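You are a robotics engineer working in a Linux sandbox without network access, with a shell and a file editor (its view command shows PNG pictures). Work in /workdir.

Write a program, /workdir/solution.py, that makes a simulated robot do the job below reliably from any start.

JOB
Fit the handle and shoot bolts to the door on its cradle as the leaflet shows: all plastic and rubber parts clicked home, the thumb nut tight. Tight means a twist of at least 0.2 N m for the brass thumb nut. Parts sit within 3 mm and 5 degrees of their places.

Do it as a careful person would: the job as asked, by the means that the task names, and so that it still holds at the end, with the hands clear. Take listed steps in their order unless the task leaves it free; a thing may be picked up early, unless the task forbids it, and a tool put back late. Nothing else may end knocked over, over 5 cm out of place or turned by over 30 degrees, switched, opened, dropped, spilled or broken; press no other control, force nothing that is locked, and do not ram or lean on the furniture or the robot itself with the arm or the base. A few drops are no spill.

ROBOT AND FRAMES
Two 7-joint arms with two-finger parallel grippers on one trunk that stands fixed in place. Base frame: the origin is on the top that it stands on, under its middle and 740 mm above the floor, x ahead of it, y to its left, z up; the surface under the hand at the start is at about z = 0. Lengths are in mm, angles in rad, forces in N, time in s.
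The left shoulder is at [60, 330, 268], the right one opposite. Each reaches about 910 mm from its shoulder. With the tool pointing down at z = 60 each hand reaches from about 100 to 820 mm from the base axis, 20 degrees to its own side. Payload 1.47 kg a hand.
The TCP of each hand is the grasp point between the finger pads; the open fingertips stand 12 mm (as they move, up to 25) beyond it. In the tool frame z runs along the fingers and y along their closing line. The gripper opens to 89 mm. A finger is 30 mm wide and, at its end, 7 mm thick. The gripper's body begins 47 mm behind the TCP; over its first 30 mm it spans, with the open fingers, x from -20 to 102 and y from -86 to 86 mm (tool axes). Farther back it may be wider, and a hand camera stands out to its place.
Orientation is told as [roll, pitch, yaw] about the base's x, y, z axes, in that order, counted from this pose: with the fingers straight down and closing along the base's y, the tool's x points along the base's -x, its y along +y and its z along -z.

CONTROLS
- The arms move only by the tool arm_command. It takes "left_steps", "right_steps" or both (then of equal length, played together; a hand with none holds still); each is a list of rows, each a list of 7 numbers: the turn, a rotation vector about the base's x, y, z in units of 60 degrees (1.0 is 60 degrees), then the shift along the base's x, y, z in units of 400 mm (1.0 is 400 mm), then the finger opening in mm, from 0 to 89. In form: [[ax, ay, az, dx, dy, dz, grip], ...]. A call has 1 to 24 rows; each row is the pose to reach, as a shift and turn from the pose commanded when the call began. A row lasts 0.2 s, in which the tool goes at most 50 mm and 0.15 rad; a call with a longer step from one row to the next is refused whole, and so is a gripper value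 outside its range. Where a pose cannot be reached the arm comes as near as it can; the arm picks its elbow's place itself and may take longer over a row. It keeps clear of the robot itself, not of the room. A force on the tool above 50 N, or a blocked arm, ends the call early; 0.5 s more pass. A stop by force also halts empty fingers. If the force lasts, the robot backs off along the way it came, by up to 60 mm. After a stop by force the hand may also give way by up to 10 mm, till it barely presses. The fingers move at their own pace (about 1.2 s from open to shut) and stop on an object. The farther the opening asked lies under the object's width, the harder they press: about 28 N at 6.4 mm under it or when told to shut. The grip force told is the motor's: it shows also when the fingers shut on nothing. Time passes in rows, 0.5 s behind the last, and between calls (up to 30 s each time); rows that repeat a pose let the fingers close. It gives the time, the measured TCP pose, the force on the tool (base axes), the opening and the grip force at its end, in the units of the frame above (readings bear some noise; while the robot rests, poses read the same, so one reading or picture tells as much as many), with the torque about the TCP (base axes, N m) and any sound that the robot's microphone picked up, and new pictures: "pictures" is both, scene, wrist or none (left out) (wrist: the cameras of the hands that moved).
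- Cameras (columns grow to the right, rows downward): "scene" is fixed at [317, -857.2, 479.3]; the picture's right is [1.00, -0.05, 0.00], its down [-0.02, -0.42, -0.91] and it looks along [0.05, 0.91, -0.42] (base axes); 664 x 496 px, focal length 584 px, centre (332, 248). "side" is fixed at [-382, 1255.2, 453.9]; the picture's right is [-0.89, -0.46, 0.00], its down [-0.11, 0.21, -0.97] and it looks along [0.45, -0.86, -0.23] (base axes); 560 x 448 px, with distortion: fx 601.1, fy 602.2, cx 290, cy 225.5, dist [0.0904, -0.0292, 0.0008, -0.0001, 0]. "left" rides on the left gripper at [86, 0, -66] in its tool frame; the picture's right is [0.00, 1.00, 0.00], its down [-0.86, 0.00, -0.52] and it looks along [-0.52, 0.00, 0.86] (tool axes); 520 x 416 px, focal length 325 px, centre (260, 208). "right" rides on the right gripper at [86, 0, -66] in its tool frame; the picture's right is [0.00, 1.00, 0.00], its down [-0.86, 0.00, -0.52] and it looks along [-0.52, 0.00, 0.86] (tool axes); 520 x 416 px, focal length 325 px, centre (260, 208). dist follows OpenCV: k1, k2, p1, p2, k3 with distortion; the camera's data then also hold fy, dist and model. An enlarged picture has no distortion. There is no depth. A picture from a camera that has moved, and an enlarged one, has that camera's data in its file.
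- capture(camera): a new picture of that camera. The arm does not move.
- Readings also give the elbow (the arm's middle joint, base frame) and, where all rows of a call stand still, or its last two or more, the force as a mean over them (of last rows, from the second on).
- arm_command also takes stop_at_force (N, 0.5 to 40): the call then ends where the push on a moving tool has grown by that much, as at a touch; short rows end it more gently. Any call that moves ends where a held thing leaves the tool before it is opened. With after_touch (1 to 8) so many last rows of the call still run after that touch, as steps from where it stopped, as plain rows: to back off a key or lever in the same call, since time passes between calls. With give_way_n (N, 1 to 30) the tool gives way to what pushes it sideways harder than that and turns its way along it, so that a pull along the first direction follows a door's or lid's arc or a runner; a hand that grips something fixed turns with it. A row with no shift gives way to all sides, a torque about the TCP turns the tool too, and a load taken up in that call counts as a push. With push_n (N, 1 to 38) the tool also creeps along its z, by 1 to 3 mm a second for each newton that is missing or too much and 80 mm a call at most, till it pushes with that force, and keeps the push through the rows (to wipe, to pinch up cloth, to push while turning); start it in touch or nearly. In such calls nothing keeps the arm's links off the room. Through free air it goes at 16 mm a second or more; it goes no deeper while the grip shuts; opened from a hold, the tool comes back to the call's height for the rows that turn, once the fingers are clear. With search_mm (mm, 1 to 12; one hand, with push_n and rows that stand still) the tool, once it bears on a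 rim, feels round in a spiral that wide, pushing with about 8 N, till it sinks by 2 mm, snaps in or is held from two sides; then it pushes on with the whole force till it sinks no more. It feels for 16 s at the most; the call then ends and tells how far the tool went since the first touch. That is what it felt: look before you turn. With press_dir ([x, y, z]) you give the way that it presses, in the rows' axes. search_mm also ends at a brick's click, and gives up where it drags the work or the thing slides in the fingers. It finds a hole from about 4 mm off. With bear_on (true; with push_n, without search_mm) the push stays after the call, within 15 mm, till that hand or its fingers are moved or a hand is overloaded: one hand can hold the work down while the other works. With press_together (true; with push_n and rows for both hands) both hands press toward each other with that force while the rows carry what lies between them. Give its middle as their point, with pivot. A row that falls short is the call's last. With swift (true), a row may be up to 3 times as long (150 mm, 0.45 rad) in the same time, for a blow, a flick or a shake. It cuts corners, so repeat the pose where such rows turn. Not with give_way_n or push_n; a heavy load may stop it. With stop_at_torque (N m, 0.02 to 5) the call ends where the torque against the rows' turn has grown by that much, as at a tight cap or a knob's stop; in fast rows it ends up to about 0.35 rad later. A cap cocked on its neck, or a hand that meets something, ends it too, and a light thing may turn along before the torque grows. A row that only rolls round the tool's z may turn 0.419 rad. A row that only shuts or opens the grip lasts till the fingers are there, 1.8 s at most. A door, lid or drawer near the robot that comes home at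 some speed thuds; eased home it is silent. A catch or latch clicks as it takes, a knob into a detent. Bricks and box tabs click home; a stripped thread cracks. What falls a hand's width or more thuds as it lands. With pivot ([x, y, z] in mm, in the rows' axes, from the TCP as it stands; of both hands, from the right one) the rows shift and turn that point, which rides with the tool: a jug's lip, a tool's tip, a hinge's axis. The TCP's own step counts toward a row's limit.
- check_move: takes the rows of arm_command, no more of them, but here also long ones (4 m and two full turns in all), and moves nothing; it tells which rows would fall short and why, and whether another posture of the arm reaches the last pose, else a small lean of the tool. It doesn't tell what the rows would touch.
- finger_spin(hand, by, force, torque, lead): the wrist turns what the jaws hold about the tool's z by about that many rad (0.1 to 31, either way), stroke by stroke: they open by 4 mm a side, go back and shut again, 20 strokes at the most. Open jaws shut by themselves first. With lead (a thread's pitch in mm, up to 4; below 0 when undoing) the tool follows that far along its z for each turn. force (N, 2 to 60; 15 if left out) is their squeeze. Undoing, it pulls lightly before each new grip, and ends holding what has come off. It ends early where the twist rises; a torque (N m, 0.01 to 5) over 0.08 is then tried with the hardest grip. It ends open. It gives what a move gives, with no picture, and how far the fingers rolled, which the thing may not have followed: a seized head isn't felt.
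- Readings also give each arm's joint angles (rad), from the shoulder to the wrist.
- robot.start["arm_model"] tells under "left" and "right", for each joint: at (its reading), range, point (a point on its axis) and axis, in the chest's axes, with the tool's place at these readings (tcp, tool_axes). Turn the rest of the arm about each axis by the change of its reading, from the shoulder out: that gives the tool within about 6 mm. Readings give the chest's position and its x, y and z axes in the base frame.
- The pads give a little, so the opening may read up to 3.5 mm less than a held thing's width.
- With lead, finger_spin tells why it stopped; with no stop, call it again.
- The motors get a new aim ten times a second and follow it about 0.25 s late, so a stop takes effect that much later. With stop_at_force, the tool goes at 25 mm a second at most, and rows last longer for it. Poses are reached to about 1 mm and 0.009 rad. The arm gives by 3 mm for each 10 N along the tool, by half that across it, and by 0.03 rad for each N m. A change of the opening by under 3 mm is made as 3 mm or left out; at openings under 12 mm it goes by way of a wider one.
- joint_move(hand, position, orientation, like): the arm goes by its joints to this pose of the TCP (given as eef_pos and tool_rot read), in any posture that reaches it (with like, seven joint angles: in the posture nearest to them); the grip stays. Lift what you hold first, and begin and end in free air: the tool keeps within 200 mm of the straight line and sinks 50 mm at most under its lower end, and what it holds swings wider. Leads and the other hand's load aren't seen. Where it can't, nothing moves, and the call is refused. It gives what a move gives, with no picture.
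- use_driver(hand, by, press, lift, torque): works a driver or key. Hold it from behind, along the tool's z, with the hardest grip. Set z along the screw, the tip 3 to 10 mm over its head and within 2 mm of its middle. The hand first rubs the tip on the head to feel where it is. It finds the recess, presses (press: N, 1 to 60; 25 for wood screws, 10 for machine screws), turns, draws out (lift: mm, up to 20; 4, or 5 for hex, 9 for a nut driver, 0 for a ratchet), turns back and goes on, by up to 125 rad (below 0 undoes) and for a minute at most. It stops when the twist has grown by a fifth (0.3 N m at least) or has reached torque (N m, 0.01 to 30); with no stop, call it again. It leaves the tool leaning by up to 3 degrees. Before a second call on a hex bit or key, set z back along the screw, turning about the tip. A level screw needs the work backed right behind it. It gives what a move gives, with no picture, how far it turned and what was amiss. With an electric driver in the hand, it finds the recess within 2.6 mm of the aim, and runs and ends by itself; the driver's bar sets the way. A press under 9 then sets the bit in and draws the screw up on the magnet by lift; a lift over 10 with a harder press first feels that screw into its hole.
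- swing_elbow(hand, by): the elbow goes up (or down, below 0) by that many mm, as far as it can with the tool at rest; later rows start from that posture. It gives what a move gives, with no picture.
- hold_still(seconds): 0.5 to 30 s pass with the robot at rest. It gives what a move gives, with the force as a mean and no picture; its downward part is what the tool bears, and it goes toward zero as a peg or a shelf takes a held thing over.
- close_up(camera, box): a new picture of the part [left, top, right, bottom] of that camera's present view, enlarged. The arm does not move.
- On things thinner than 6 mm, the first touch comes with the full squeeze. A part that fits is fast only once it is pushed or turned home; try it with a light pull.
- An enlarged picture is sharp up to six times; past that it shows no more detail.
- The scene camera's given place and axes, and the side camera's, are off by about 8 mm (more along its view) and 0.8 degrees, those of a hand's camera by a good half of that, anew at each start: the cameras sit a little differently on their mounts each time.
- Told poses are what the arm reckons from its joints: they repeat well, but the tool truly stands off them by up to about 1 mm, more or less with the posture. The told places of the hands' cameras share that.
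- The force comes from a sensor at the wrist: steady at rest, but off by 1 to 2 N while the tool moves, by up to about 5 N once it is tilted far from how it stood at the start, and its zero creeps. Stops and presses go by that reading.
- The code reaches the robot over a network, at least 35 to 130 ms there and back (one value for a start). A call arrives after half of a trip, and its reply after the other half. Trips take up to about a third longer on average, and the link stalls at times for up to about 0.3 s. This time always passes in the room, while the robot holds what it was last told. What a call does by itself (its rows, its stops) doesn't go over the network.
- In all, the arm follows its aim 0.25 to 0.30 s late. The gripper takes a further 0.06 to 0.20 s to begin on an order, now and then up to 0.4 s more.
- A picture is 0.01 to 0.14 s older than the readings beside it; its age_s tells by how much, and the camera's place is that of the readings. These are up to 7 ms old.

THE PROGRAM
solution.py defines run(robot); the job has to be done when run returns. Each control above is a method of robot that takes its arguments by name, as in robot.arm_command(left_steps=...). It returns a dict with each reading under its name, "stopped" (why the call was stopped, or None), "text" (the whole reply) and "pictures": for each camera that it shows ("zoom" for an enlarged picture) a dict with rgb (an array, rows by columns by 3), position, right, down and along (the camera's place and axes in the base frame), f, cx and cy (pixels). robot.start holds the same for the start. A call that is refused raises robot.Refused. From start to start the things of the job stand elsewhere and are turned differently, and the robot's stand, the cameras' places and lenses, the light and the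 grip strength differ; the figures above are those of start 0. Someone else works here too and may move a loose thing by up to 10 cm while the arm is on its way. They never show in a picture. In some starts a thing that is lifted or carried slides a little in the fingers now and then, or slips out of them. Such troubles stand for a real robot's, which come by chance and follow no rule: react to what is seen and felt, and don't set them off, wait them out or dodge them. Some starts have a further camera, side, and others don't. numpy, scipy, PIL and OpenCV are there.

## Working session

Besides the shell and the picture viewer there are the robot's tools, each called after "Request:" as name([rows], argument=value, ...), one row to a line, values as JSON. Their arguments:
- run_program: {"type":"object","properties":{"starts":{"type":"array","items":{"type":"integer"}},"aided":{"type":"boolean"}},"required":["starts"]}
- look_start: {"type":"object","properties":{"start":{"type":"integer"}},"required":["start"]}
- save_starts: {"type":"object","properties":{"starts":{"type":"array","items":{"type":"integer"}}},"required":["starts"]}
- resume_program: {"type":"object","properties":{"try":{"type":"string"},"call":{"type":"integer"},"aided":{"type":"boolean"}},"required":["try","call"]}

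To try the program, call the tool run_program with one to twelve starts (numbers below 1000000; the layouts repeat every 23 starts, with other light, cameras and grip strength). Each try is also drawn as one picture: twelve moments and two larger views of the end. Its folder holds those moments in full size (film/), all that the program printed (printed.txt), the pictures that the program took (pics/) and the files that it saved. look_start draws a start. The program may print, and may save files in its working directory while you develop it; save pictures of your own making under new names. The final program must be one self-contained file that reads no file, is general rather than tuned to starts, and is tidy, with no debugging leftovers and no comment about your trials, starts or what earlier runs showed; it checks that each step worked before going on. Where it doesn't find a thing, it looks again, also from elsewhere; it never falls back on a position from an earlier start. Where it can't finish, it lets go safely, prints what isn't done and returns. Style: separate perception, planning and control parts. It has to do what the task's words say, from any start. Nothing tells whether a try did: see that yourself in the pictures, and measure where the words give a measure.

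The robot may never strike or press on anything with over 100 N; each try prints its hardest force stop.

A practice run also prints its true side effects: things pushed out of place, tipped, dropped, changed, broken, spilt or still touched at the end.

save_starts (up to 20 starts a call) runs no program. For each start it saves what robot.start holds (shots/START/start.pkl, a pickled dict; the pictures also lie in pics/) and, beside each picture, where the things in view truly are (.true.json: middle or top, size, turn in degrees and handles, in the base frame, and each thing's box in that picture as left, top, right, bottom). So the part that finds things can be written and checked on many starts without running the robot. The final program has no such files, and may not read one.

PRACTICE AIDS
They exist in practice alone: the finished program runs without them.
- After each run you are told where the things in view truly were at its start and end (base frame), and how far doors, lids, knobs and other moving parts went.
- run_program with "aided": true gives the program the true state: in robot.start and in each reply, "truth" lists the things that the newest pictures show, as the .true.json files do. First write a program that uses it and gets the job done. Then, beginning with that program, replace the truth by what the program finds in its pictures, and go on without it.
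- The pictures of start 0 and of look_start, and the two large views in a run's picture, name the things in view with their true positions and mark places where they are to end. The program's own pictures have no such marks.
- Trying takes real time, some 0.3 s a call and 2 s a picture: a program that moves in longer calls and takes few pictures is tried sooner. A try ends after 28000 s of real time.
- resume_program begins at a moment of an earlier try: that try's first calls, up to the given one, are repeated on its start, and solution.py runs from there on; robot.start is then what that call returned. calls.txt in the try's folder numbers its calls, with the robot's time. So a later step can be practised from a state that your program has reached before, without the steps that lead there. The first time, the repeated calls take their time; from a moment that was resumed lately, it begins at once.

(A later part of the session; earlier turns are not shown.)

```bash
cd /workdir && wc -l src/*.py && free -m && python dev/v.py 53 97 770 900 1 | head -120
```

```text
   267 src/10_geometry.py
   328 src/20_shapes.py
   234 src/30_fit.py
   433 src/35_bench.py
    88 src/40_kinematics.py
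   484 src/45_planner.py
   201 src/60_control.py
   846 src/70_job.py
  2881 total
               total        used        free      shared  buff/cache   available
Mem:            3984         372        3216          13         645        3612
Swap:              0           0           0
#327 t771.8 arm_c {'push_n': 37, 'give_way_n': 2} r 230.7,-378.7,110.7 0.007,-0.092,-2.883 F-5.9,-0.2,39.2 g0.0/22
776   < press False 0.2s
  > fit Fit([260.4 -375.7 66.0 y-179.2 t0.2] s0.80 n212) f135 share (0.95) misfit 0.3
  seat shift [0.52 0.21 0.  ]
776 == press crank@[259.8 -375.9 66.0 y-179.7 t0.2] B[260.4 -375.7 66.0 y-179.7 t0.2]
776   < touch None 0.0s
776 the fingers can't get at the crank
  > fit Fit([260.4 -375.7 66.0 y-179.2 t0.2] s0.80 n212) f136 share (0.96) misfit 0.4
  seat shift [ 0.52 -0.01  0.  ]
  < journey (5.60 Grip(r [232.6 -378.2 103.1 y-165.0 t170.0] w14/30 room1.6 hold[0.0, 12.7, 2.2]) Grip(r [231.9 -378.1 103.9 y-165.1 t170.0] w14/23 room2.4 hold[-0.0, 12.7, 2.2] -> [239.8 -376.0 76.5 y104.9 t0.0])) 1.0s
  > fit Fit([241.6 -376.5 75.7 y104.9 t0.1] s0.90 n152) f137 share (0.83) misfit 1.2
  > pose_in_hand Fit([240.1 -375.8 106.5 y104.7 t0.6] s0.71 n73) f138 share (1.00) misfit 0.0
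  > fit Fit([261.6 -376.2 66.0 y-179.7 t0.2] s0.65 n118) f139 share (0.84) misfit 0.0
  seat shift [ 1.74 -0.28  0.  ]
#344 t800.9 arm_c {saf: 3} r 233.7,-378.9,103.1 -0.002,0.175,0.258 F-0.9,0.3,1.0 g14.0/28 STOP 3 (right hand): F
  > fit Fit([242.0 -376.9 75.8 y104.9 t0.1] s0.92 n152) f140 share (0.83) misfit 0.8
  > fit Fit([261.6 -376.6 66.0 y-179.6 t0.2] s0.41 n269) f141 share (0.89) misfit 0.2
  seat shift [ 1.81 -0.81  0.  ]
803 == press clip@[242.0 -376.9 75.8 y104.9 t0.1] B[241.6 -376.8 74.0 y-0.1 t0.0]
803   < touch (right [235.7 -382.8 112.0 y-135.0 t172.0]) 0.1s
#351 t812.4 arm_c {'push_n': 13, 'give_way_n': 2} r 237.1,-382.2,112.6 -0.002,0.133,0.784 F-3.3,0.1,13.0 g0.0/22
#352 t814.4 arm_c {'push_n': 25, 'give_way_n': 2} r 236.0,-382.2,111.9 -0.009,0.122,0.785 F-3.1,-0.9,24.3 g0.0/22
#353 t816.5 arm_c {'push_n': 37, 'give_way_n': 2} r 235.0,-382.8,111.0 -0.007,0.096,0.792 F-3.7,0.8,35.6 g0.0/22
821   < press False 0.2s
  > fit Fit([261.6 -376.1 66.0 y-178.5 t0.2] s0.66 n281) f142 share (0.93) misfit 0.6
  seat shift [ 1.79 -0.18  0.  ]
821 == press crank@[259.8 -375.9 66.0 y-179.7 t0.2] B[261.6 -376.1 66.0 y-179.7 t0.2]
821   < touch None 0.0s
821 the fingers can't get at the crank
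  > fit Fit([261.6 -376.6 66.0 y-179.6 t0.2] s0.41 n269) f143 share (0.89) misfit 0.2
  seat shift [ 1.81 -0.81  0.  ]
821 == press clip@[242.0 -376.9 75.8 y104.9 t0.1] B[241.6 -376.8 74.0 y-0.1 t0.0]
821   < touch (right [241.6 -376.8 110.5 y-90.0 t180.0]) 0.1s
#359 t828.5 arm_c {'push_n': 13, 'give_way_n': 2} r 242.0,-376.9,111.2 -0.005,0.002,1.569 F-3.1,-0.9,12.9 g0.0/22
#360 t830.5 arm_c {'push_n': 25, 'give_way_n': 2} r 241.8,-377.0,110.0 -0.012,0.003,1.569 F-4.0,1.8,25.7 g0.0/22
#361 t831.7 arm_c {'push_n': 37, 'give_way_n': 2} r 242.0,-376.2,109.9 -0.008,0.011,1.574 F-8.5,-0.8,37.0 g0.0/22  {'right hand out of reach, approached as far as the arm can': "row 2 (row 2: the arm would meet the robot's body; short by 0.0 mm and 0.0 rad)"}
#362 t833.0 arm_c  r 242.2,-376.2,109.4 -0.01,0.009,1.574 F-7.7,-0.8,35.9 g0.0/22  {'right hand out of reach, approached as far as the arm can': "row 2 (row 2: the arm would meet the robot's body; short by 3.0 mm and 0.0 rad)", 'heard': 'snap'}
836 == inspect clip@[450.7 -566.5 0.0 y-0.0 t0.1]
  > pose_from_one Fit([451.9 -566.7 -0.0 y-0.1 t0.2] s0.88 n153) f144 share (0.96) misfit 1.3
  < journey (2.82 Grip(r [457.0 -558.0 27.6 y-120.1 t179.8] w14/30 room1.9 hold[-0.0, -10.0, 2.0]) Grip(r [289.5 -373.2 104.1 y-165.1 t180.0] w14/23 room4.5 hold[0.0, -10.0, 2.0] -> [279.8 -375.8 76.5 y104.9 t0.0])) 0.7s
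  > fit Fit([452.6 -565.8 -0.0 y150.0 t0.1] s0.90 n153) f145 share (0.95) misfit 1.1
  > pose_in_hand Fit([280.0 -375.6 106.5 y105.0 t0.1] s0.90 n77) f146 share (1.00) misfit 0.3
  > fit Fit([262.4 -375.5 66.0 y-179.3 t0.2] s0.51 n272) f147 share (0.86) misfit 0.4
  seat shift [2.58 0.64 0.  ]
#378 t863.5 arm_c {saf: 3} r 292.3,-372.5,103.4 0.0,0.0,0.26 F-0.8,0.0,1.2 g14.0/28 STOP 3 (right hand): F
  > fit Fit([282.6 -375.3 75.6 y104.9 t0.3] s0.90 n152) f148 share (0.86) misfit 0.2
  > fit Fit([262.4 -375.8 65.9 y-178.8 t0.2] s0.79 n213) f149 share (0.92) misfit 0.8
  seat shift [2.5 0.5 0. ]
866 == press clip@[282.6 -375.3 75.6 y104.9 t0.3] B[282.3 -375.3 74.0 y-0.1 t0.0]
866   < touch (right [282.3 -375.3 110.5 y-105.0 t180.0]) 0.1s
#385 t875.4 arm_c {'push_n': 13, 'give_way_n': 2} r 283.8,-375.4,110.9 -0.004,0.002,1.311 F-1.2,-1.0,11.4 g0.0/22
#386 t877.4 arm_c {'push_n': 25, 'give_way_n': 2} r 283.9,-375.8,109.2 -0.01,0.002,1.31 F-2.1,0.6,23.5 g0.0/22  {'heard': 'snap'}
880 done: click the clips home
880 == fit_parts guide (B[240.1 -306.0 70.2 y-0.1 t0.0] B[240.2 -236.0 70.2 y-0.1 t0.0] B[279.9 -446.1 70.2 y-0.1 t0.0] B[27
880 == inspect guide@[116.8 -469.3 7.0 y-98.0 t90.2]
  > pose_from_one Fit([117.0 -468.2 7.0 y-97.1 t90.1] s0.83 n202) f150 share (1.00) misfit 1.3
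  < journey (19.62 Grip(r [117.8 -485.7 30.5 y-97.2 t145.0] w20/36 room1.7 hold[2.5, -2.5, 2.9]) Grip(r [454.7 -40.0 31.5 y180.0 t145.0] w20/29 room2.8 hold[2.5, -2.5, 2.9] -> [472.0 -37.1 8.0 y180.0 t90.0])) 7.8s
```

```bash
cd /workdir && cat src/70_job.py
```

```text
# ======================================================================================
# The job
# ======================================================================================

class Stuck(Exception):
    """A step cannot be finished."""


SETBACKS = (Trouble, ArithmeticError, LookupError, ValueError, cv2.error)  # after these, a step is tried again


def attempts(count, what):
    yield from range(count)
    raise Stuck(f"{what} failed again and again")


class Worker:
    """Looks around the bench and moves parts on it."""

    def __init__(self, robot):
        self.rig, self.bench = Rig(robot), Bench()
        self.hands = self.rig.hands
        self.failed = []  # hands and tool poses that led to trouble
        self.board_moved = False
        self.load = None  # the hand, the part, its pose in the tool frame and its width

    def planner(self, *without):
        return Planner(self.bench, self.hands, without, self.failed)

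    def others(self, part, *more):
        return self.bench.solids([part, *more]).near(part.middle, part.kind.radius + 150)

    # ---------------------------------------------------------------- getting about

    def go(self, hand, target, alone=True):
        """Takes a hand to a pose in free air, with the other one out of its way."""
        if alone:
            self.park(self.hands[1 - hand.side])
        if self.load and self.load[0] is hand:
            _, part, held, _ = self.load
            way = self.planner(part).way(hand, target, apply(held, part.shape.points[::4]))
        else:
            way = self.planner().way(hand, target)
        if way is None:
            raise Trouble(f"there is no free way for the {hand.name} hand")
        hand.follow(*way)

    def park(self, hand):
        if not hand.parked:
            self.go(hand, self.planner().parking(hand), alone=False)
            hand.parked = True

    def face(self, point, reach, pitch, part=None, hands=None, **wishes):
        """Brings a camera to where it sees a point from so far off, and gives its hand."""
        for _ in range(3):
            choice = self.planner(part).viewpoint(hands or self.hands, np.array(point, float), reach, pitch, **wishes)
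            if choice is None:
                break
            try:
                self.go(*choice)
                return choice[0]
            except Trouble:
                self.failed.append(choice)
        raise Trouble(f"no camera can be brought to see {np.round(point)}")

    # ---------------------------------------------------------------- looking

    def sweep(self, points, height, heading=0.0):
        """Views straight down on some points, as far as they can be reached."""
        views = []
        for point in points:
            try:
                hand = self.face(point, height, 0.55, heading=heading)
                views.append(hand.overview())
            except Trouble as trouble:
                print(trouble)
        return views

    def calibrate(self, hand, door):
        """Finds how the hand's camera sits and shows colours, from several views of the door. Gives the door's pose."""
        for _ in range(3):
            middle, sightings, views = door[:3, 3] * (1, 1, 0), [], []
            towards = (hand.kinematics.shoulder - middle) * (1, 1, 0)
            point = middle + unit(towards) * np.clip(np.linalg.norm(towards) - 550, 0, 110)
            while len(sightings) < 4 and len(views) < 6:
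                views.append(self.face(point, 330, 0.25, hands=[hand], unlike=views).look(point, 600))
                found = find_door(views[-1], middle, 130, 130)
                if found.score > 0.38 and found.seen > 150:
                    sightings.append((views[-1], found.pose))
            if len(sightings) >= 3:
                hand.correction, door, spread = mount_correction(sightings)
                if spread < 1.6:
                    hand.gain = hand.gain * colour_balance([view for view, _ in sightings], door)
                    return door
        raise Trouble(f"the {hand.name} camera could not be calibrated")

    def locate(self, shape, views, centre, half_x, half_y, yaws):
        """The pose of a thing that stands flat in a region. Where some views leave doubt, more are added to them."""
        others = Solids(body for thing in self.bench.things for body in thing.solids.bodies)
        found = find_flat(shape, views, centre, half_x, half_y, yaws, others)
        for heading, aside in ((PI, 0), (PI / 2, 100), (-PI / 2, -100)):
            if found.score < 0.4:
                views += self.sweep([centre + aside * X], 440, heading)
                found = find_flat(shape, views, centre, half_x, half_y, yaws, others)
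        if found.score < 0.25:
            raise Trouble("the cradle, the kit board or the bolt rest was not found")
        return found.pose

    def explore(self):
        for _ in attempts(3, "looking at the bench"):
            self.bench.clear()
            try:
                return self.map_bench()
            except SETBACKS as trouble:
                print(trouble)

    def map_bench(self):
        """Finds the door, calibrates the cameras on it, and maps the bench around it."""
        bench = self.bench
        for hand in self.hands:
            self.park(hand)
        views = []
        for y, heading in ((-150, 0), (200, 0), (-500, 0), (0, PI), (-350, PI), (450, 0), (-750, 0)):
            views += self.sweep([(350, y, 0)], 520, heading)
            found = find_door(views[-1], (440, y, 0), 200, 400) if views else Fit(None, 0, 0)
            if found.score > 0.38 and found.seen > 200:
                break
        else:
            raise Trouble("the door was not found")
        door = found.pose
        for hand in self.hands[::-1]:
            hand.jaws(0)
            door = self.calibrate(hand, door)
            own = [y for y in door[1, 3] + np.array([50, -210, -470, 310]) if (y > 40) == (hand.side == 0)]
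            views += self.sweep([(330, y, 0) for y in own if abs(y - views[0].eye[1]) > 60], 520)
        for hand, view in itertools.product(self.hands, views):
            if view.camera == hand.name:
                view.adjust(hand.correction, hand.gain)
        bench.door = bench.add(DOOR, door)
        bench.cradle = bench.add(CRADLE, self.locate(CRADLE, views, door[:3, 3] - 170 * X, 110, 150, SQUARE))
        bench.find_neighbours(views)
        x, y, _ = bench.cradle.pose[:3, 3]
        bench.board = bench.add(BOARD, self.locate(BOARD, views, (x + 20, y - 320, 0), 100, 120, SQUARE))
        bench.add(RACK, self.locate(STOCKED_RACK, views, (330, y + 310, 0), 230, 120, np.arange(-12, 13) * 0.05))
        bench.scan(views, KINDS)

    def see_board(self):
        """Looks again where the kit board lies, if it may have been dragged."""
        board, moved, self.board_moved = self.bench.board, self.board_moved, False
        if moved:
            views = self.sweep([board.middle], 340)
            yaws = yaw_of(board.pose) + np.array([-0.06, 0, 0.06])
            found = find_flat(BOARD, views, board.middle, 24, 24, yaws, self.bench.solids([board]), cell=2.0)
            if found.score > 0.3:
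                board.pose = found.pose

    def searches(self, kind):
        """Looks for a kind of part in ever more thorough ways, pausing after each."""
        x, y, _ = self.bench.cradle.pose[:3, 3]
        for height, heading, xs, ys, thorough in (
                (520, PI, [350], (40, -220, -480, 300), False),
                (280, 0, [x], (-110, 110), True),
                (360, PI / 2, [170, 480], (-450, -230, -10, 210, 400), True),
                (360, -PI / 2, [120, 340, 560], (-520, -310, -100, 110, 320), True)):
            for point in itertools.product(xs, np.add(ys, y), [0]):
                self.bench.scan(self.sweep([point], height, heading), [kind], thorough)
                yield

    def inspect(self, part):
        """Looks at a part from close by and notes its pose; tells whether it is there."""
        kind, middle, others = part.kind, part.middle, self.others(part)
        reach, width, radius = 190 + kind.radius, 2 * kind.radius + 60, min(kind.radius, 25)
        headings = [wrap(yaw_of(part.pose) + PI / 2, PI) + a for a in (0, PI)] if kind is BOLT else [None, None]
        try:
            hand = self.face(middle, reach, 0.25, part, radius=radius, heading=headings[0])
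        except Trouble:
            self.bench.dismiss(part)
            raise
        views = [hand.look(middle, width)]
        found = resting = pose_from_one(kind, part.pose, views[0], others)
        may_slant = kind in LONG_KINDS and lies_over(self.bench.cradle, part)
        doubtful = may_slant or part.failures or found.seen < 60
        if doubtful or found.score * outline_share(kind, found.pose, views[0], others) < 0.5:
            hints = [found.pose, part.pose] if found.score > 0.45 else [part.pose, found.pose]
            self.face(middle, reach, 0.1, part, [hand], radius=radius, unlike=views, heading=headings[1])
            views.append(hand.look(middle, width))
            found = pose_from_two(kind, hints, views, others)
            share = np.mean([outline_share(kind, found.pose, view, others) for view in views])
            if found.score * max(share, 0.55) < (0.22 if kind is HANDLE else 0.3) or share < 0.22 or found.seen < 70:
                self.bench.dismiss(part)
                self.bench.scan([hand.overview()], [kind], thorough=kind in LONG_KINDS or part.score == 1)
                return False
            if not may_slant and resting.score > 0.5 and kind.misfit(found.pose, resting.pose) < 3.2:
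                found = resting
        if self.bench.is_fitted(kind, found.pose):
            self.bench.dismiss(part)
            return False
        part.pose, part.views, part.score = found.pose, views, 1.0
        self.bench.drop_doubles(part)
        return True

    def find(self, kind, near):
        """A loose part of a kind, seen from close by. One that is near a point comes first.

        Looks at doubtful sightings take turns with views of other places.
        """
        searches = self.searches(kind)
        for look in range(100):
            part = min(self.bench.loose([kind]), default=None,
                       key=lambda p: (np.linalg.norm(p.middle - near) > 30, p.failures // 2, not p.views))
            if part is None or (part.score < 0.35 and look % 2):
                if next(searches, "none left") == "none left" and part is None:
                    break
            elif part.views or self.inspect(part):
                return part
        raise Stuck(f"no {kind.name} was found")

    # ---------------------------------------------------------------- handling

    def check_load(self):
        hand, part, held, width = self.load
        part.pose = hand.pose @ held
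        if not hand.holds(width):
            raise Trouble(f"the fingers don't hold the {part.kind.name} as they should")

    def pick(self, part, grip):
        """Takes a part and lifts it a little. Tells False if a light pull shows that it is fast."""
        hand, kind = grip.hand, part.kind
        self.go(hand, shifted(grip.tool, HEADROOM * Z))
        hand.jaws(grip.opening)
        view, part.views = hand.look(part.middle, 2 * kind.radius + 40), []
        found = fit(kind.shape, grip.part, [view], RESTING, (4, 2, 1, 0.5), self.others(part))
        if found.seen > 25 and (found.score < 0.35 or kind.misfit(found.pose, grip.part) > 4):
            raise Trouble(f"the {kind.name} is not where it was seen")
        held = inverse(grip.tool) @ grip.part
        tool = found.pose @ inverse(held) if found.seen > 25 else grip.tool
        closing = tool[:3, 1]
        if abs(closing[2]) > 0.15:
            hand.move(shifted(tool, 15 * unit(Z - closing[2] * closing)), stride=5, stop_at_force=5)
        dip = grip.room + 2.5 if kind in THIN_KINDS and grip.room < 2 else 0  # thin parts are taken at the ground
        hand.move(shifted(tool, -dip * Z), stride=5, stop_at_force=3 if dip else 5)
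        if distance(hand.pose, shifted(tool, -dip / 2 * Z)) > 2.5 + dip / 6:
            raise Trouble(f"the fingers met something on their way to the {kind.name}")
        hand.jaws(0)
        if not hand.holds(grip.width):
            hand.jaws(grip.opening)
            raise Trouble(f"the fingers did not shut on the {kind.name} as they should")
        offset = apply(inverse(hand.pose), tool[:3, 3]) * (1, 0, 1)
        self.load, self.rig.loss = (hand, part, shifted(held, offset), grip.width), {}
        if not self.lift(grip.opening):
            return False
        self.check_load()
        return True

    def lift(self, opening):
        """Raises the load a little. Lets go, and tells False, if a light pull shows that it is fast on the door."""
        hand, part = self.load[:2]
        if self.bench.door.solids.clearance(part.middle[None])[0] < 40 and part.middle[2] > CRADLE_TOP:
            start = hand.pose
            for _ in range(3):
                hand.move(shifted(start, 9 * Z), stride=2, stop_at_force=4)
                risen = hand.pose[2, 3] > start[2, 3] + 4
                if risen:
                    break
            laden = risen and part.kind is CLIP and hand.force[2] < hand.tare - 1.1  # the crank has come along
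            if laden:
                hand.move(start, stride=2, stop_at_force=8)
            if laden or not risen:
                self.let_go(opening)
                return False
        hand.rise(30)
        return True

    def let_go(self, opening):
        hand, part, held, _ = self.load
        part.pose, self.load = hand.pose @ held, None
        hand.jaws(opening)
        hand.rise(HEADROOM)

    def hover(self, grip, berths):
        """Carries the load over its berth and looks how it sits in the fingers.

        Where it has slid, another way to place it is planned. Gives the grip and the view.
        """
        hand, part, held, width = self.load
        planner = self.planner(part)
        for _ in range(4):
            below = planner.coarse.room_at([grip.part], part.shape.points[::4])[0, 0]
            self.go(hand, shifted(grip.tool, (max(-below, 0) + 24) * Z))
            self.check_load()
            view = hand.look((part.middle + apply(grip.part, part.kind.middle)) / 2, 2 * part.kind.radius + 70)
            found = pose_in_hand(part.kind, part.pose, hand.pose, view)
            slid = part.kind.misfit(found.pose, part.pose) > part.kind.tolerance
            held = inverse(hand.pose) @ found.pose
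            self.load = hand, part, held, width
            self.check_load()
            if not slid:
                return grip, view
            grip = (planner.placement(hand, part.kind, held, width, [grip.berth])
                    or planner.placement(hand, part.kind, held, width, berths)
                    or planner.placement_aside(hand, part, held, width))
            if grip is None:
                break
        raise Trouble(f"the {part.kind.name} has slid in the fingers")
< truncated lines 305-550 >
...BUSH: 15.0, CRANK: 14.0}.get(part.kind, 0.0)
        hand, tool = self.bring_tips(part, point, gap, gap, np.radians((0,) if gap else (0, 8, -8, 16, -16)))
        hand.move(shifted(tool, (berth.perch + 3.5) * Z), stride=5, stop_at_force=5)
        if distance(hand.pose, tool) < berth.perch + 6:
            for push in (13, 25, 37):
                hand.bear_down(6, push_n=push, give_way_n=2)
                if self.rig.clicks > 0:
                    break
            else:
                hand.change_push(43 - max(hand.force[2], 35))
            hand.change_push(-max(hand.force[2], 0))
        hand.rise(HEADROOM)
        if self.rig.clicks < 1:
            self.failed.append((hand, tool))
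        return self.rig.clicks > 0

    def press_clip(self, clip, berth):
        """The same for a clip. Where that rocks the bush out of its click, it is pressed back by the crank's hub."""
        if not self.press(clip, berth) and self.rig.pops:
            crank = berth.anchor
            self.press(crank, berth._replace(pose=self.seat_in_sight(clip, crank.pose, crank, clip.views)))
        return self.rig.clicks > 0

    def tighten(self, nut, berth):
        """Runs the nut down the stud; tells whether it then resists a twist of over 0.2 N m."""
        lowest = berth.pose[2, 3] + 4
        hand, tool = self.bring_tips(nut, np.r_[nut.pose[:2, 3], max(nut.pose[2, 3] + 4, lowest)], 24.8, 38.0, [0.0])
        hand.reach(tool, stride=5, stop_at_force=5)
        twist = 0.0
        for _ in range(7):
            reply = self.rig.call("finger_spin", hand=hand.name, by=31, force=20, torque=0.27, lead=1)
            hand.opening = hand.gap
            hand.move(shifted(hand.pose, max(lowest + fingertip(24.8) - hand.pose[2, 3], 0) * Z))
            if reply["stopped"] and "twist" in reply["stopped"]:
                twist = self.try_twist(hand)
                if twist > 0.215:
                    break
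        hand.rise(60)
        view = hand.look(apply(berth.pose, NUT.middle), 70)
        axis = pose(berth.pose[:3, :3], np.r_[berth.anchor.pose[:2, 3], berth.pose[2, 3]])
        seat = seat_as_seen(axis, berth.anchor, [view], self.others(nut, berth.anchor))
        found = fit(NUT.shape, seat, [view], (0.01, 0.01, 0.01, 0.3, 0.3, 4), (4, 2, 1, 0.5), self.others(nut))
        nut.pose = found.pose
        print(f"the thumb nut resists {twist:.2f} N m, {found.pose[2, 3] - seat[2, 3]:.1f} mm above its seat")
        return twist > 0.215 and found.pose[2, 3] - seat[2, 3] < 3.5

    def try_twist(self, hand):
        """Turns the nut on with the hardest grip, and gives the largest twist that it resisted."""
        opening, twists = hand.opening, []
        hand.jaws(0)
        rest = hand.twist
        for _ in range(4):
            self.rig.play({hand: [hand.pose @ at(yaw=0.012 * k) for k in (1, 2, 2)]})
            twists.append(abs(hand.twist - rest))
            if twists[-1] > 0.25:
                break
        hand.jaws(opening)
        return max(twists)

    # ---------------------------------------------------------------- the door

    def clear_cradle(self):
        """Moves aside the loose parts that lie on the cradle or in the door."""
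        bench = self.bench
        bench.scan(self.sweep([bench.cradle.pose[:3, 3]], 400), SMALL_KINDS)
        for _ in attempts(20, "clearing the cradle"):
            parts = [part for part in bench.loose() if lies_over(bench.cradle, part) or lies_over(bench.door, part)]
            if not parts:
                return
            try:
                if parts[0].views or self.inspect(parts[0]):
                    self.carry(parts[0])
            except SETBACKS as trouble:
                print(trouble)

    def fetch_boxed_in(self, seat):
        """Moves aside the parts beside the cradle that could hardly be taken once the door lies at its seat."""
        bench = self.bench

        def boxed_in(part):
            if part not in bench.things or bench.cradle.solids.clearance(part.middle[None])[0] > 130:
                return False
            planner = Planner(bench, self.hands, [part, bench.door], foreseen=DOOR.solids.placed(seat))
            return planner.picks(part.kind, part.pose).costs.min(initial=np.inf) > 9

        for part in bench.loose(SMALL_KINDS):
            for _ in range(8):
                try:
                    if not boxed_in(part):
                        break
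                    if part.views:
                        self.carry(part)
                    else:
                        self.inspect(part)
                except SETBACKS as trouble:
                    print(trouble)

    def nest_handle(self):
        """Puts the handle into its nest, or sees to it that it still lies there."""
        self.clear_cradle()
        for handle in self.bench.fitted(HANDLE):
            handle.loose, handle.views = True, []
        # Aimed at the tab by the spindle: one that met the lever's end would tilt the handle in the fingers.
        seat = self.bench.cradle.pose @ at(SPINDLE_X, 1.0, CRADLE_FLOOR, -PI / 2)
        self.fit_parts(HANDLE, [Berth(seat, 2.5, self.CARE, self.bench.cradle)])

    def see_door(self, first_heading):
        """The door's pose, from above its last known place."""
        bench, door = self.bench, self.bench.door
        others, middle, views = bench.solids([door]), door.pose[:3, 3], []
        for heading in (0, PI, PI / 2, -PI / 2):
            views += self.sweep([middle], 420, first_heading + heading)
            poses = [door.pose, shifted(door.pose, -middle[2] * Z)]
            poses += [bench.cradle.pose @ at(z=CRADLE_TOP + height) for height in (0, 8)]
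            poses += [find_door(view, middle * (1, 1, 0), 130, 130).pose for view in views[-1:]]
            found = best_fit(DOOR, poses, views[-1:], (0.05, 0.05, 0.05, 6, 6, 3), (6, 3, 1.5, 0.8), others)
            if found.score < 0.36 and len(views) > 1:
                found = find_fallen_door(views, middle, others)
            if found.score > (0.36 if len(views) < 3 else 0.28) and found.seen > 200:
                return found.pose
        raise Stuck("the door is lost from sight")

    def set_jaws(self, opening):
        for hand in self.hands:
            hand.opening = opening
        self.rig.play({hand: [hand.pose] for hand in self.hands})

    def grip_door(self, grips):
        """Shuts both hands on the door's wall, and gives their poses in the door's frame."""
        door, targets = self.bench.door, {}
        for hand in self.hands:
            found = fit(DOOR, door.pose, [hand.look(apply(hand.pose, (0, 0, 70)), 300)],
                        (0.003, 0.003, 0.01, 3, 3, 0.5), (4, 2, 1, 0.5), self.bench.solids([door]))
            planned, seen = door.pose @ grips[hand], found.pose @ grips[hand]
            if found.score < 0.3 or distance(seen, planned) > 5:
                raise Trouble("the door is not where it was seen")
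            targets[hand] = pose(planned[:3, :3], seen[:3, 3])
        if self.rig.move(targets, stride=5, stop_at_force=6):
            raise Trouble("the fingers met something on their way to the door")
        self.set_jaws(0)
        return {hand: inverse(door.pose) @ hand.pose for hand in self.hands}

    def move_door(self, grips, target, **options):
        """Takes the held door to a pose, and notes how far it has come; tells why it was stopped."""
        if not all(0.7 < hand.gap < 5 for hand in self.hands):
            raise Trouble("the fingers don't hold the door as they should")
        stopped = self.rig.move({hand: target @ grip for hand, grip in grips.items()}, **options)
        lag = np.mean([(hand.pose - target @ grip)[:3, 3] for hand, grip in grips.items()], axis=0)
        self.bench.door.pose = shifted(target, lag)
        return stopped

    def lift_door(self, grips, goal):
        """Takes the held door up and over to another place, where it clears the spindle."""
        start = self.bench.door.pose
        first, last = (shifted(T, (112 - apply(T, DOOR.solids.corners)[:, 2].min()) * Z) for T in (start, goal))
        across = difference(last, first)
        shares = np.linspace(0, 1, int(np.linalg.norm(across[:3]) / 0.12) + 2)
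        for waypoint in (shifted(start, 12 * Z), *(moved(first, share * across) for share in shares)):
            if self.move_door(grips, waypoint, stride=25):
                raise Trouble("the door slipped or met something on its way")

    def set_door_down(self):
        """Lowers the hands that still hold the door till it rests on something."""
        for _ in range(2):
            ends = {hand: shifted(hand.pose, (28 - hand.pose[2, 3]) * Z) for hand in self.hands if 0.7 < hand.gap < 12}
            if not ends or "left the tool" not in (self.rig.move(ends, stride=5, stop_at_force=6) or ""):
                return

    def carry_door(self, goal, home):
        """Lifts the door with both hands and lowers it at a goal. Where it catches on the spindle, it goes home."""
        door = self.bench.door
        grips = self.planner(door).door_grips([door.pose, goal, home])
        if grips is None:
            raise Trouble("no way was found to hold the door")
        for hand in sorted(self.hands, key=lambda hand: hand.parked):
            self.go(hand, shifted(door.pose @ grips[hand], 60 * Z), alone=False)
        self.set_jaws(18)
        try:
            grips = self.grip_door(grips)
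            self.lift_door(grips, goal)
            views = [hand.look(apply(hand.pose, (0, 0, 30)), 300) for hand in self.hands]
            above = door.pose
            found = fit(DOOR, above, views, (0.02, 0.02, 0.02, 3, 3, 3), (6, 3, 1.5, 0.8))
            if found.score > 0.35 and door_misfit(found.pose, above) > 2.5:
                grips = {hand: inverse(found.pose) @ hand.pose for hand in self.hands}
                self.move_door(grips, shifted(goal, (above - goal)[2, 3] * Z), stride=10)
            for _ in range(2):
                self.move_door(grips, shifted(goal, -Z), stride=4.5, stop_at_force=8)
            if door.pose[2, 3] > CRADLE_TOP + 10:
                self.lift_door(grips, home)
                self.move_door(grips, shifted(home, 20 * Z), stride=25)
                raise Trouble("the door caught on the spindle")
        except SETBACKS:
            self.set_door_down()
            raise
        finally:
            self.set_jaws(18)
            self.rig.move({hand: shifted(hand.pose, 70 * Z) for hand in self.hands}, stride=30)

    def lay_door(self):
        """Lays the door on the cradle. One that has come down elsewhere first goes back, to show the handle."""
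        door, seat = self.bench.door, self.bench.cradle.pose @ at(z=CRADLE_TOP)
        home = door.pose
        self.clear_cradle()
        self.fetch_boxed_in(seat)
        for attempt in attempts(12, "laying the door on the cradle"):
            door.pose = self.see_door(attempt // 3 * PI)
            if door_is_seated(door.pose, seat):
                door.pose = seat
                return
            misfit, on_bench = door_misfit(door.pose, seat), apply(door.pose, DOOR.solids.corners)[:, 2].max() < 32
            if on_bench:
                home = door.pose
                if attempt:
                    self.nest_handle()
            try:
                self.carry_door(seat if on_bench or misfit < 16 else home, home)
            except SETBACKS as trouble:
                print(trouble)

    # ---------------------------------------------------------------- the steps

    def look_over(self):
        """Looks whether the fitted parts that show from above are still in their places."""
        unseen = [part for kind in (BOLT, CLIP, GUIDE, NUT, BUFFER) for part in self.bench.fitted(kind)]
        for heading in (0, PI, PI / 2, -PI / 2):
            views = self.sweep([np.mean([part.middle for part in unseen], axis=0)], 300, heading)
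            unseen = [part for part in unseen if merit(part.kind, part.pose, views, self.others(part)) < 0.17]
            if not unseen:
                return
        raise Stuck("not seen in its place: " + ", ".join(part.kind.name for part in unseen))

    def steps(self):
        """The leaflet's steps in their order, each with what does it."""
        bench = self.bench

        def last(kind):
            return bench.fitted(kind)[-1]

        def hub(kind):
            return apply(inverse(bench.door.pose), last(kind).pose[:3, 3])[:2]

        def pin(side):
            crank = CRANK.twin(last(CRANK).pose, bench.door.pose)
            return apply(inverse(bench.door.pose) @ crank, (20 * side, 0, 0))[:2]

        def bolts():
            for side in (-1, 1):
                x, y = pin(side)
                yaw = np.arctan2(-180 * side - y, SPINDLE_X + 20 * side - x)
                self.fit_parts(BOLT, [self.seat(x, y, BOSS_TOP, 4, last(CRANK), yaw=yaw)])

        def lay(kind, z, release, anchor):
            self.fit_parts(kind, [self.seat(*hub(anchor), z, release, last(anchor))])

        def click(kind, places, z, anchor):
            seats = [self.seat(*place, z, 2.5, anchor, perch=1.7) for place in places]
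            self.fit_parts(kind, seats, self.press_clip if kind is CLIP else self.press)

        def nut():
            self.fit_parts(NUT, [self.seat(*hub(CRANK), 33, 6.5, last(CRANK), perch=6)], self.tighten)

        return [("look at the bench", self.explore),
                ("put the handle into its nest", self.nest_handle),
                ("lay the door on the cradle", self.lay_door),
                ("click the bush home", lambda: click(BUSH, [hub(HANDLE)], 6, last(HANDLE))),
                ("put the crank on the spindle", lambda: lay(CRANK, 14, 0.5, HANDLE)),
                ("put the shoot bolts on their pins", bolts),
                ("click the clips home", lambda: click(CLIP, [pin(-1), pin(1)], 22, last(CRANK))),
                ("click the bolt guides home", lambda: click(GUIDE, GUIDE_BOSSES, BOSS_TOP, bench.door)),
                ("put the washer on", lambda: lay(WASHER, 30, 3, CRANK)),
                ("tighten the thumb nut", nut),
                ("click the buffers home", lambda: click(BUFFER, BUFFER_BOSSES, 12, bench.door)),
                ("see all parts in their places", self.look_over)]

    def work(self):
        """Does the steps; gives those that are not done."""
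        steps = self.steps()
        try:
            while steps:
                steps[0][1]()
                print("done:", steps.pop(0)[0])
        except (Stuck, *SETBACKS) as trouble:
            print(trouble)
        for hand in self.hands:
            try:
                if self.load and self.load[0] is hand:
                    self.recover(hand)
                self.park(hand)
            except SETBACKS as trouble:
                print(trouble)
        return [name for name, _ in steps]


def run(robot):
    undone = Fitter(robot).work()
    print("NOT DONE: " + "; ".join(undone) if undone else "All steps are done.")
```

```bash
cd /workdir && sed -n 300,556p src/70_job.py
```

```text
                    or planner.placement(hand, part.kind, held, width, berths)
                    or planner.placement_aside(hand, part, held, width))
            if grip is None:
                break
        raise Trouble(f"the {part.kind.name} has slid in the fingers")

    def seat_in_sight(self, part, seat, anchor, views):
        """A part's seat as some views show it. A shoot bolt's tip is aimed at its notch in the door's wall."""
        seen = seat_as_seen(seat, anchor, views, self.others(part, anchor) + part.solids)
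        if part.kind is not BOLT:
            return seen
        door = self.bench.door
        notch = seat_as_seen(seat @ at(180), door, views, self.others(part, door) + part.solids)
        return pose(align(seen[:3, 0], (notch - seen)[:3, 3]) @ seen[:3, :3], seen[:3, 3])

    def lower(self, hand, target, grip):
        """Lowers the load till it is home or nearly. Where it catches, the hand yields, then feels for the hole."""
        part, anchor = self.load[1], grip.berth.anchor

        def height():
            return hand.pose[2, 3] - target[2, 3]

        def sink(to):
            return hand.move(shifted(target, to * Z), stride=4.5, stop_at_force=3)

        top, bottom = height(), -min(grip.berth.release + 1, grip.room - 0.3)
        hand.move(shifted(target, (top - 11) * Z))
        stopped = sink(top - 20) or sink(bottom)
        if anchor is None or not stopped or height() < 0.6:
            return True
        self.board_moved |= anchor is self.bench.board
        steady = anchor is not self.bench.board and part.kind not in (WASHER, HANDLE)
        yielding, feeling = {"push_n": 6, "give_way_n": 1.5}, {"push_n": 8, "search_mm": 3}
        for push in [yielding] + [feeling if steady else yielding] * 2:
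            hand.bear_down(4, **push)
            hand.change_push(-0.85 * max(hand.force[2], 0))
            self.check_load()
            if height() > 1.6:
                hand.move(shifted(hand.pose, (bottom - height()) * Z), stride=4.5, stop_at_force=3)
            if height() < 1.6 or distance(hand.pose, shifted(target, height() * Z)) > 6:
                break
        return height() < 1.6

    def place(self, grip, berths=()):
        """Puts the load down at a berth, lets go and looks whether it is there."""
        hand, part = self.load[:2]
        for nearer in (0.0, 1.4, -1.4):
            grip, view = self.hover(grip, berths)
            berth, seat = grip.berth, grip.part
            if berth.anchor:
                seat = self.seat_in_sight(part, seat, berth.anchor, [view])
            held = self.load[2]
            if not part.kind.folds:
                seat = pose(align((grip.tool @ held)[:3, 2], seat[:3, 2]) @ (grip.tool @ held)[:3, :3], seat[:3, 3])
            target = shifted(seat @ inverse(held), nearer * unit(np.cross(grip.tool[:3, 1], Z)))
            if self.lower(hand, target, grip):
                break
            if not self.lift(grip.opening):
                return
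        else:
            raise Trouble(f"the {part.kind.name} did not go into its place")
        self.let_go(grip.opening)
        lying = part.kind.settled(shifted(seat, (berth.perch - berth.release) * Z))
        view = hand.look(apply(lying, part.kind.middle), 2 * part.kind.radius + 50)
        found = fit(part.shape, lying, [view], (0.02, 0.02, 0.1, 2, 2, 0.5), (2.5, 1.2, 0.6), self.others(part))
        part.pose, part.failures = lying, 0
        if found.score > 0.42 and part.kind.misfit(found.pose, lying) < 5:
            part.pose, part.views = found.pose, [view] * (found.score > 0.5 and part.kind in SMALL_KINDS)

    def carry(self, part, seats=()):
        """Takes a part one stage towards the first of some seats, or aside. Tells False if it proves to be fast."""
        self.see_board()
        planner = self.planner(part)
        _, first, second = planner.journey(part, seats)
        if first is None or part.failures % 4 == 3:
            part.failures += 1
            self.make_room(part, seats)
            return True
        grip = first
        try:
            if not self.pick(part, first):
                return False
            grip = second
            self.place(second, [*seats, *planner.stands(part.kind)])
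        except SETBACKS:
            self.failed.append((grip.hand, grip.tool))
            part.failures += 1
            self.recover(grip.hand)
            raise
        return True

    def recover(self, hand):
        """Frees a hand after trouble, setting down what it holds on a free spot."""
        if not self.load:
            return hand.rise(30)
        _, part, held, width = self.load
        part.pose, tips = hand.pose @ held, apply(hand.pose, [fingertip(hand.gap) * Z])
        if not hand.holds(width) and self.others(part).clearance(tips)[0] < 15:
            return self.let_go(max(width, hand.gap) + 5)  # the fingers may have shut on something else
        if not self.lift(width + 5):
            return
        for _ in range(3):
            part.pose = hand.pose @ held
            grip = hand.gap > 1.5 and self.planner(part).placement_aside(hand, part, held, hand.gap + 2)
            try:
                if grip:
                    self.go(hand, shifted(grip.tool, 40 * Z))
                break
            except Trouble:
                self.failed.append((hand, grip.tool))
        if hand.gap > 1.5:
            hand.move(shifted(hand.pose, -hand.pose[2, 3] * Z), stride=5, stop_at_force=3)
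            self.let_go(min(hand.gap + 12, 89))
        else:
            part.pose, self.load = self.rig.loss.get(hand, hand.pose) @ held, None
            part.pose = shifted(part.pose, (self.others(part).level_under(part.middle) + 8 - part.middle[2]) * Z)

    def shove(self, part):
        """Pushes or drags a part to where it lies more freely; tells whether there was a way to."""
        choice = self.planner(part).shove(part)
        if choice is None:
            return False
        hand, tool, shift, dragging = choice
        try:
            self.go(hand, shifted(tool, HEADROOM * Z))
            hand.jaws(0)
            start = tool
            flat = part.kind in THIN_KINDS and self.others(part).level_under(part.middle) > part.middle[2] - 4
            if dragging or flat:
                hand.move(shifted(tool, -4 * Z), stride=3, stop_at_force=2)
                start = hand.pose if distance(hand.pose, tool) < 5 else tool
            hand.reach(start, stride=5, stop_at_force=5)
            if dragging:
                hand.change_push(3 - max(hand.force[2], 0))
                start = hand.pose
                hand.move(shifted(start, shift), stride=3, stop_at_force=14)
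            else:
                for _ in range(3):  # a part that sticks for a moment is pushed on
                    if not hand.move(shifted(start, shift + 3 * unit(shift)), stride=5, stop_at_force=6):
                        break
            part.pose = shifted(part.pose, (hand.pose - start)[:3, 3] * (1, 1, 0))
            hand.move(shifted(hand.pose, 4 * Z if dragging else -3 * unit(shift)))
            end = hand.pose
            hand.rise(HEADROOM)
            if distance(hand.pose, end) < HEADROOM - 15:  # an arm that can't rise here goes back the way it came
                for T in (end, shifted(end, (start - end)[:3, 3] * (1, 1, 0)), shifted(tool, HEADROOM * Z)):
                    hand.move(T, stride=30)
        except Trouble:
            self.failed.append((hand, tool))
            hand.rise(HEADROOM)
            raise
        finally:
            part.views = []
        return True

    def clear_away(self, part):
        """Carries or pushes aside a part that is in the way; tells whether there was a way to."""
        if not (part.views or self.inspect(part)):
            return True
        if self.planner(part).journey(part)[1] is None:
            part.failures += 2
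            return self.shove(part)
        self.carry(part)
        part.failures += 1
        return True

    def make_room(self, part, seats):
        """Helps a part that can't be taken: by moving aside a loose part near it or its goal, or by pushing it."""
        if part.failures == 1:
            part.views = []
            return
        places = np.array([part.middle] + [apply(seat.pose, part.kind.middle) for seat in seats[:1]])
        spans = {other: np.linalg.norm(places - other.middle, axis=1).min() - other.kind.radius
                 for other in self.bench.loose() if other is not part and other.failures < 2}
        near = sorted((other for other in spans if spans[other] < 70), key=spans.get)[:3]
        in_way = (other for other in near if part.failures > 4
                  or other.kind not in THIN_KINDS and self.planner(part, other).journey(part, seats)[1])
        if not (any(map(self.clear_away, in_way)) or self.shove(part) or any(map(self.clear_away, near))):
            part.views = []
            if part.failures > 4:
                self.bench.dismiss(part)
            raise Trouble(f"no way was found to take the {part.kind.name}")


class Fitter(Worker):
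    """Does the leaflet's steps."""

    CARE = 10.0

    def seat(self, x, y, z, release, anchor, perch=0.0, yaw=0.0):
        """A berth given in the frame of the door."""
        return Berth(self.bench.door.pose @ at(x, y, z, yaw), release, self.CARE, anchor, perch)

    def seat_under(self, part, berth):
        """A berth's pose as the views of a part show it, if they show the part at home or perched there."""
        kind = part.kind
        if np.linalg.norm(part.middle - apply(berth.pose, kind.middle)) > 15:
            return None
        seat = self.seat_in_sight(part, berth.pose, berth.anchor, part.views)
        sight = part.middle - part.views[0].eye  # a single view doesn't tell how far off the part is
        for height in (0, berth.perch):
            rise = np.clip(apply(seat, kind.middle)[2] + height - part.middle[2], -2.5, 2.5) * (len(part.views) == 1)
            if kind.misfit(shifted(part.pose, rise * sight / sight[2]), shifted(seat, height * Z)) < kind.tolerance:
                return seat
        return None

    def fit_part(self, kind, seats, fasten):
        """Brings a part to the first of some seats and makes it fast there; gives the seat that it has filled."""
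        self.rig.clicks = self.rig.pops = tries = 0
        for _ in attempts(40, f"fitting a {kind.name}"):
            try:
                part, fast = self.find(kind, apply(seats[0].pose, kind.middle)), False
                berth = min(seats, key=lambda berth: distance(berth.pose, part.pose))
                seat = self.seat_under(part, berth)
                if seat is None or berth is not seats[0] or tries >= 2:
                    self.rig.clicks, tries = 0, 0
                    fast = not self.carry(part, seats) and seat is not None
                    if not fast:
                        continue
                tries += 1
                if fasten is None or fasten(part, berth._replace(pose=seat)) or (fast and kind is not NUT):
                    part.loose, part.pose = False, part.pose if kind is CRANK else kind.twin(seat, part.pose)
                    return berth
                part.views = []
            except SETBACKS as trouble:
                print(trouble)

    def fit_parts(self, kind, seats, fasten=None):
        """Fills some seats in their order. Those that are still free can hold a part while it is gripped anew."""
        while seats:
            filled = self.fit_part(kind, seats, fasten)
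            seats = [berth for berth in seats if berth is not filled]

    def bring_tips(self, part, point, gap, opening, leans):
        """Brings the fingertips over a point of a seated part. Gives the hand and the pose that touches it."""
        choice = self.planner(part).touch(point, gap, opening - gap, leans)
        if choice is None:
            raise Trouble(f"the fingers can't get at the {part.kind.name}")
        hand, tool = choice
        try:
            self.go(hand, shifted(tool, HEADROOM * Z))
        except Trouble:
            self.failed.append(choice)
            raise
        hand.jaws(opening)
        return choice

    def press(self, part, berth):
        """Presses a part home with the fingertips; tells whether it clicked."""
        point = apply(berth.pose, part.shape.solids.corners[:, 2].max() * Z)
        gap = {BUSH: 15.0, CRANK: 14.0}.get(part.kind, 0.0)
        hand, tool = self.bring_tips(part, point, gap, gap, np.radians((0,) if gap else (0, 8, -8, 16, -16)))
        hand.move(shifted(tool, (berth.perch + 3.5) * Z), stride=5, stop_at_force=5)
        if distance(hand.pose, tool) < berth.perch + 6:
            for push in (13, 25, 37):
                hand.bear_down(6, push_n=push, give_way_n=2)
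                if self.rig.clicks > 0:
```

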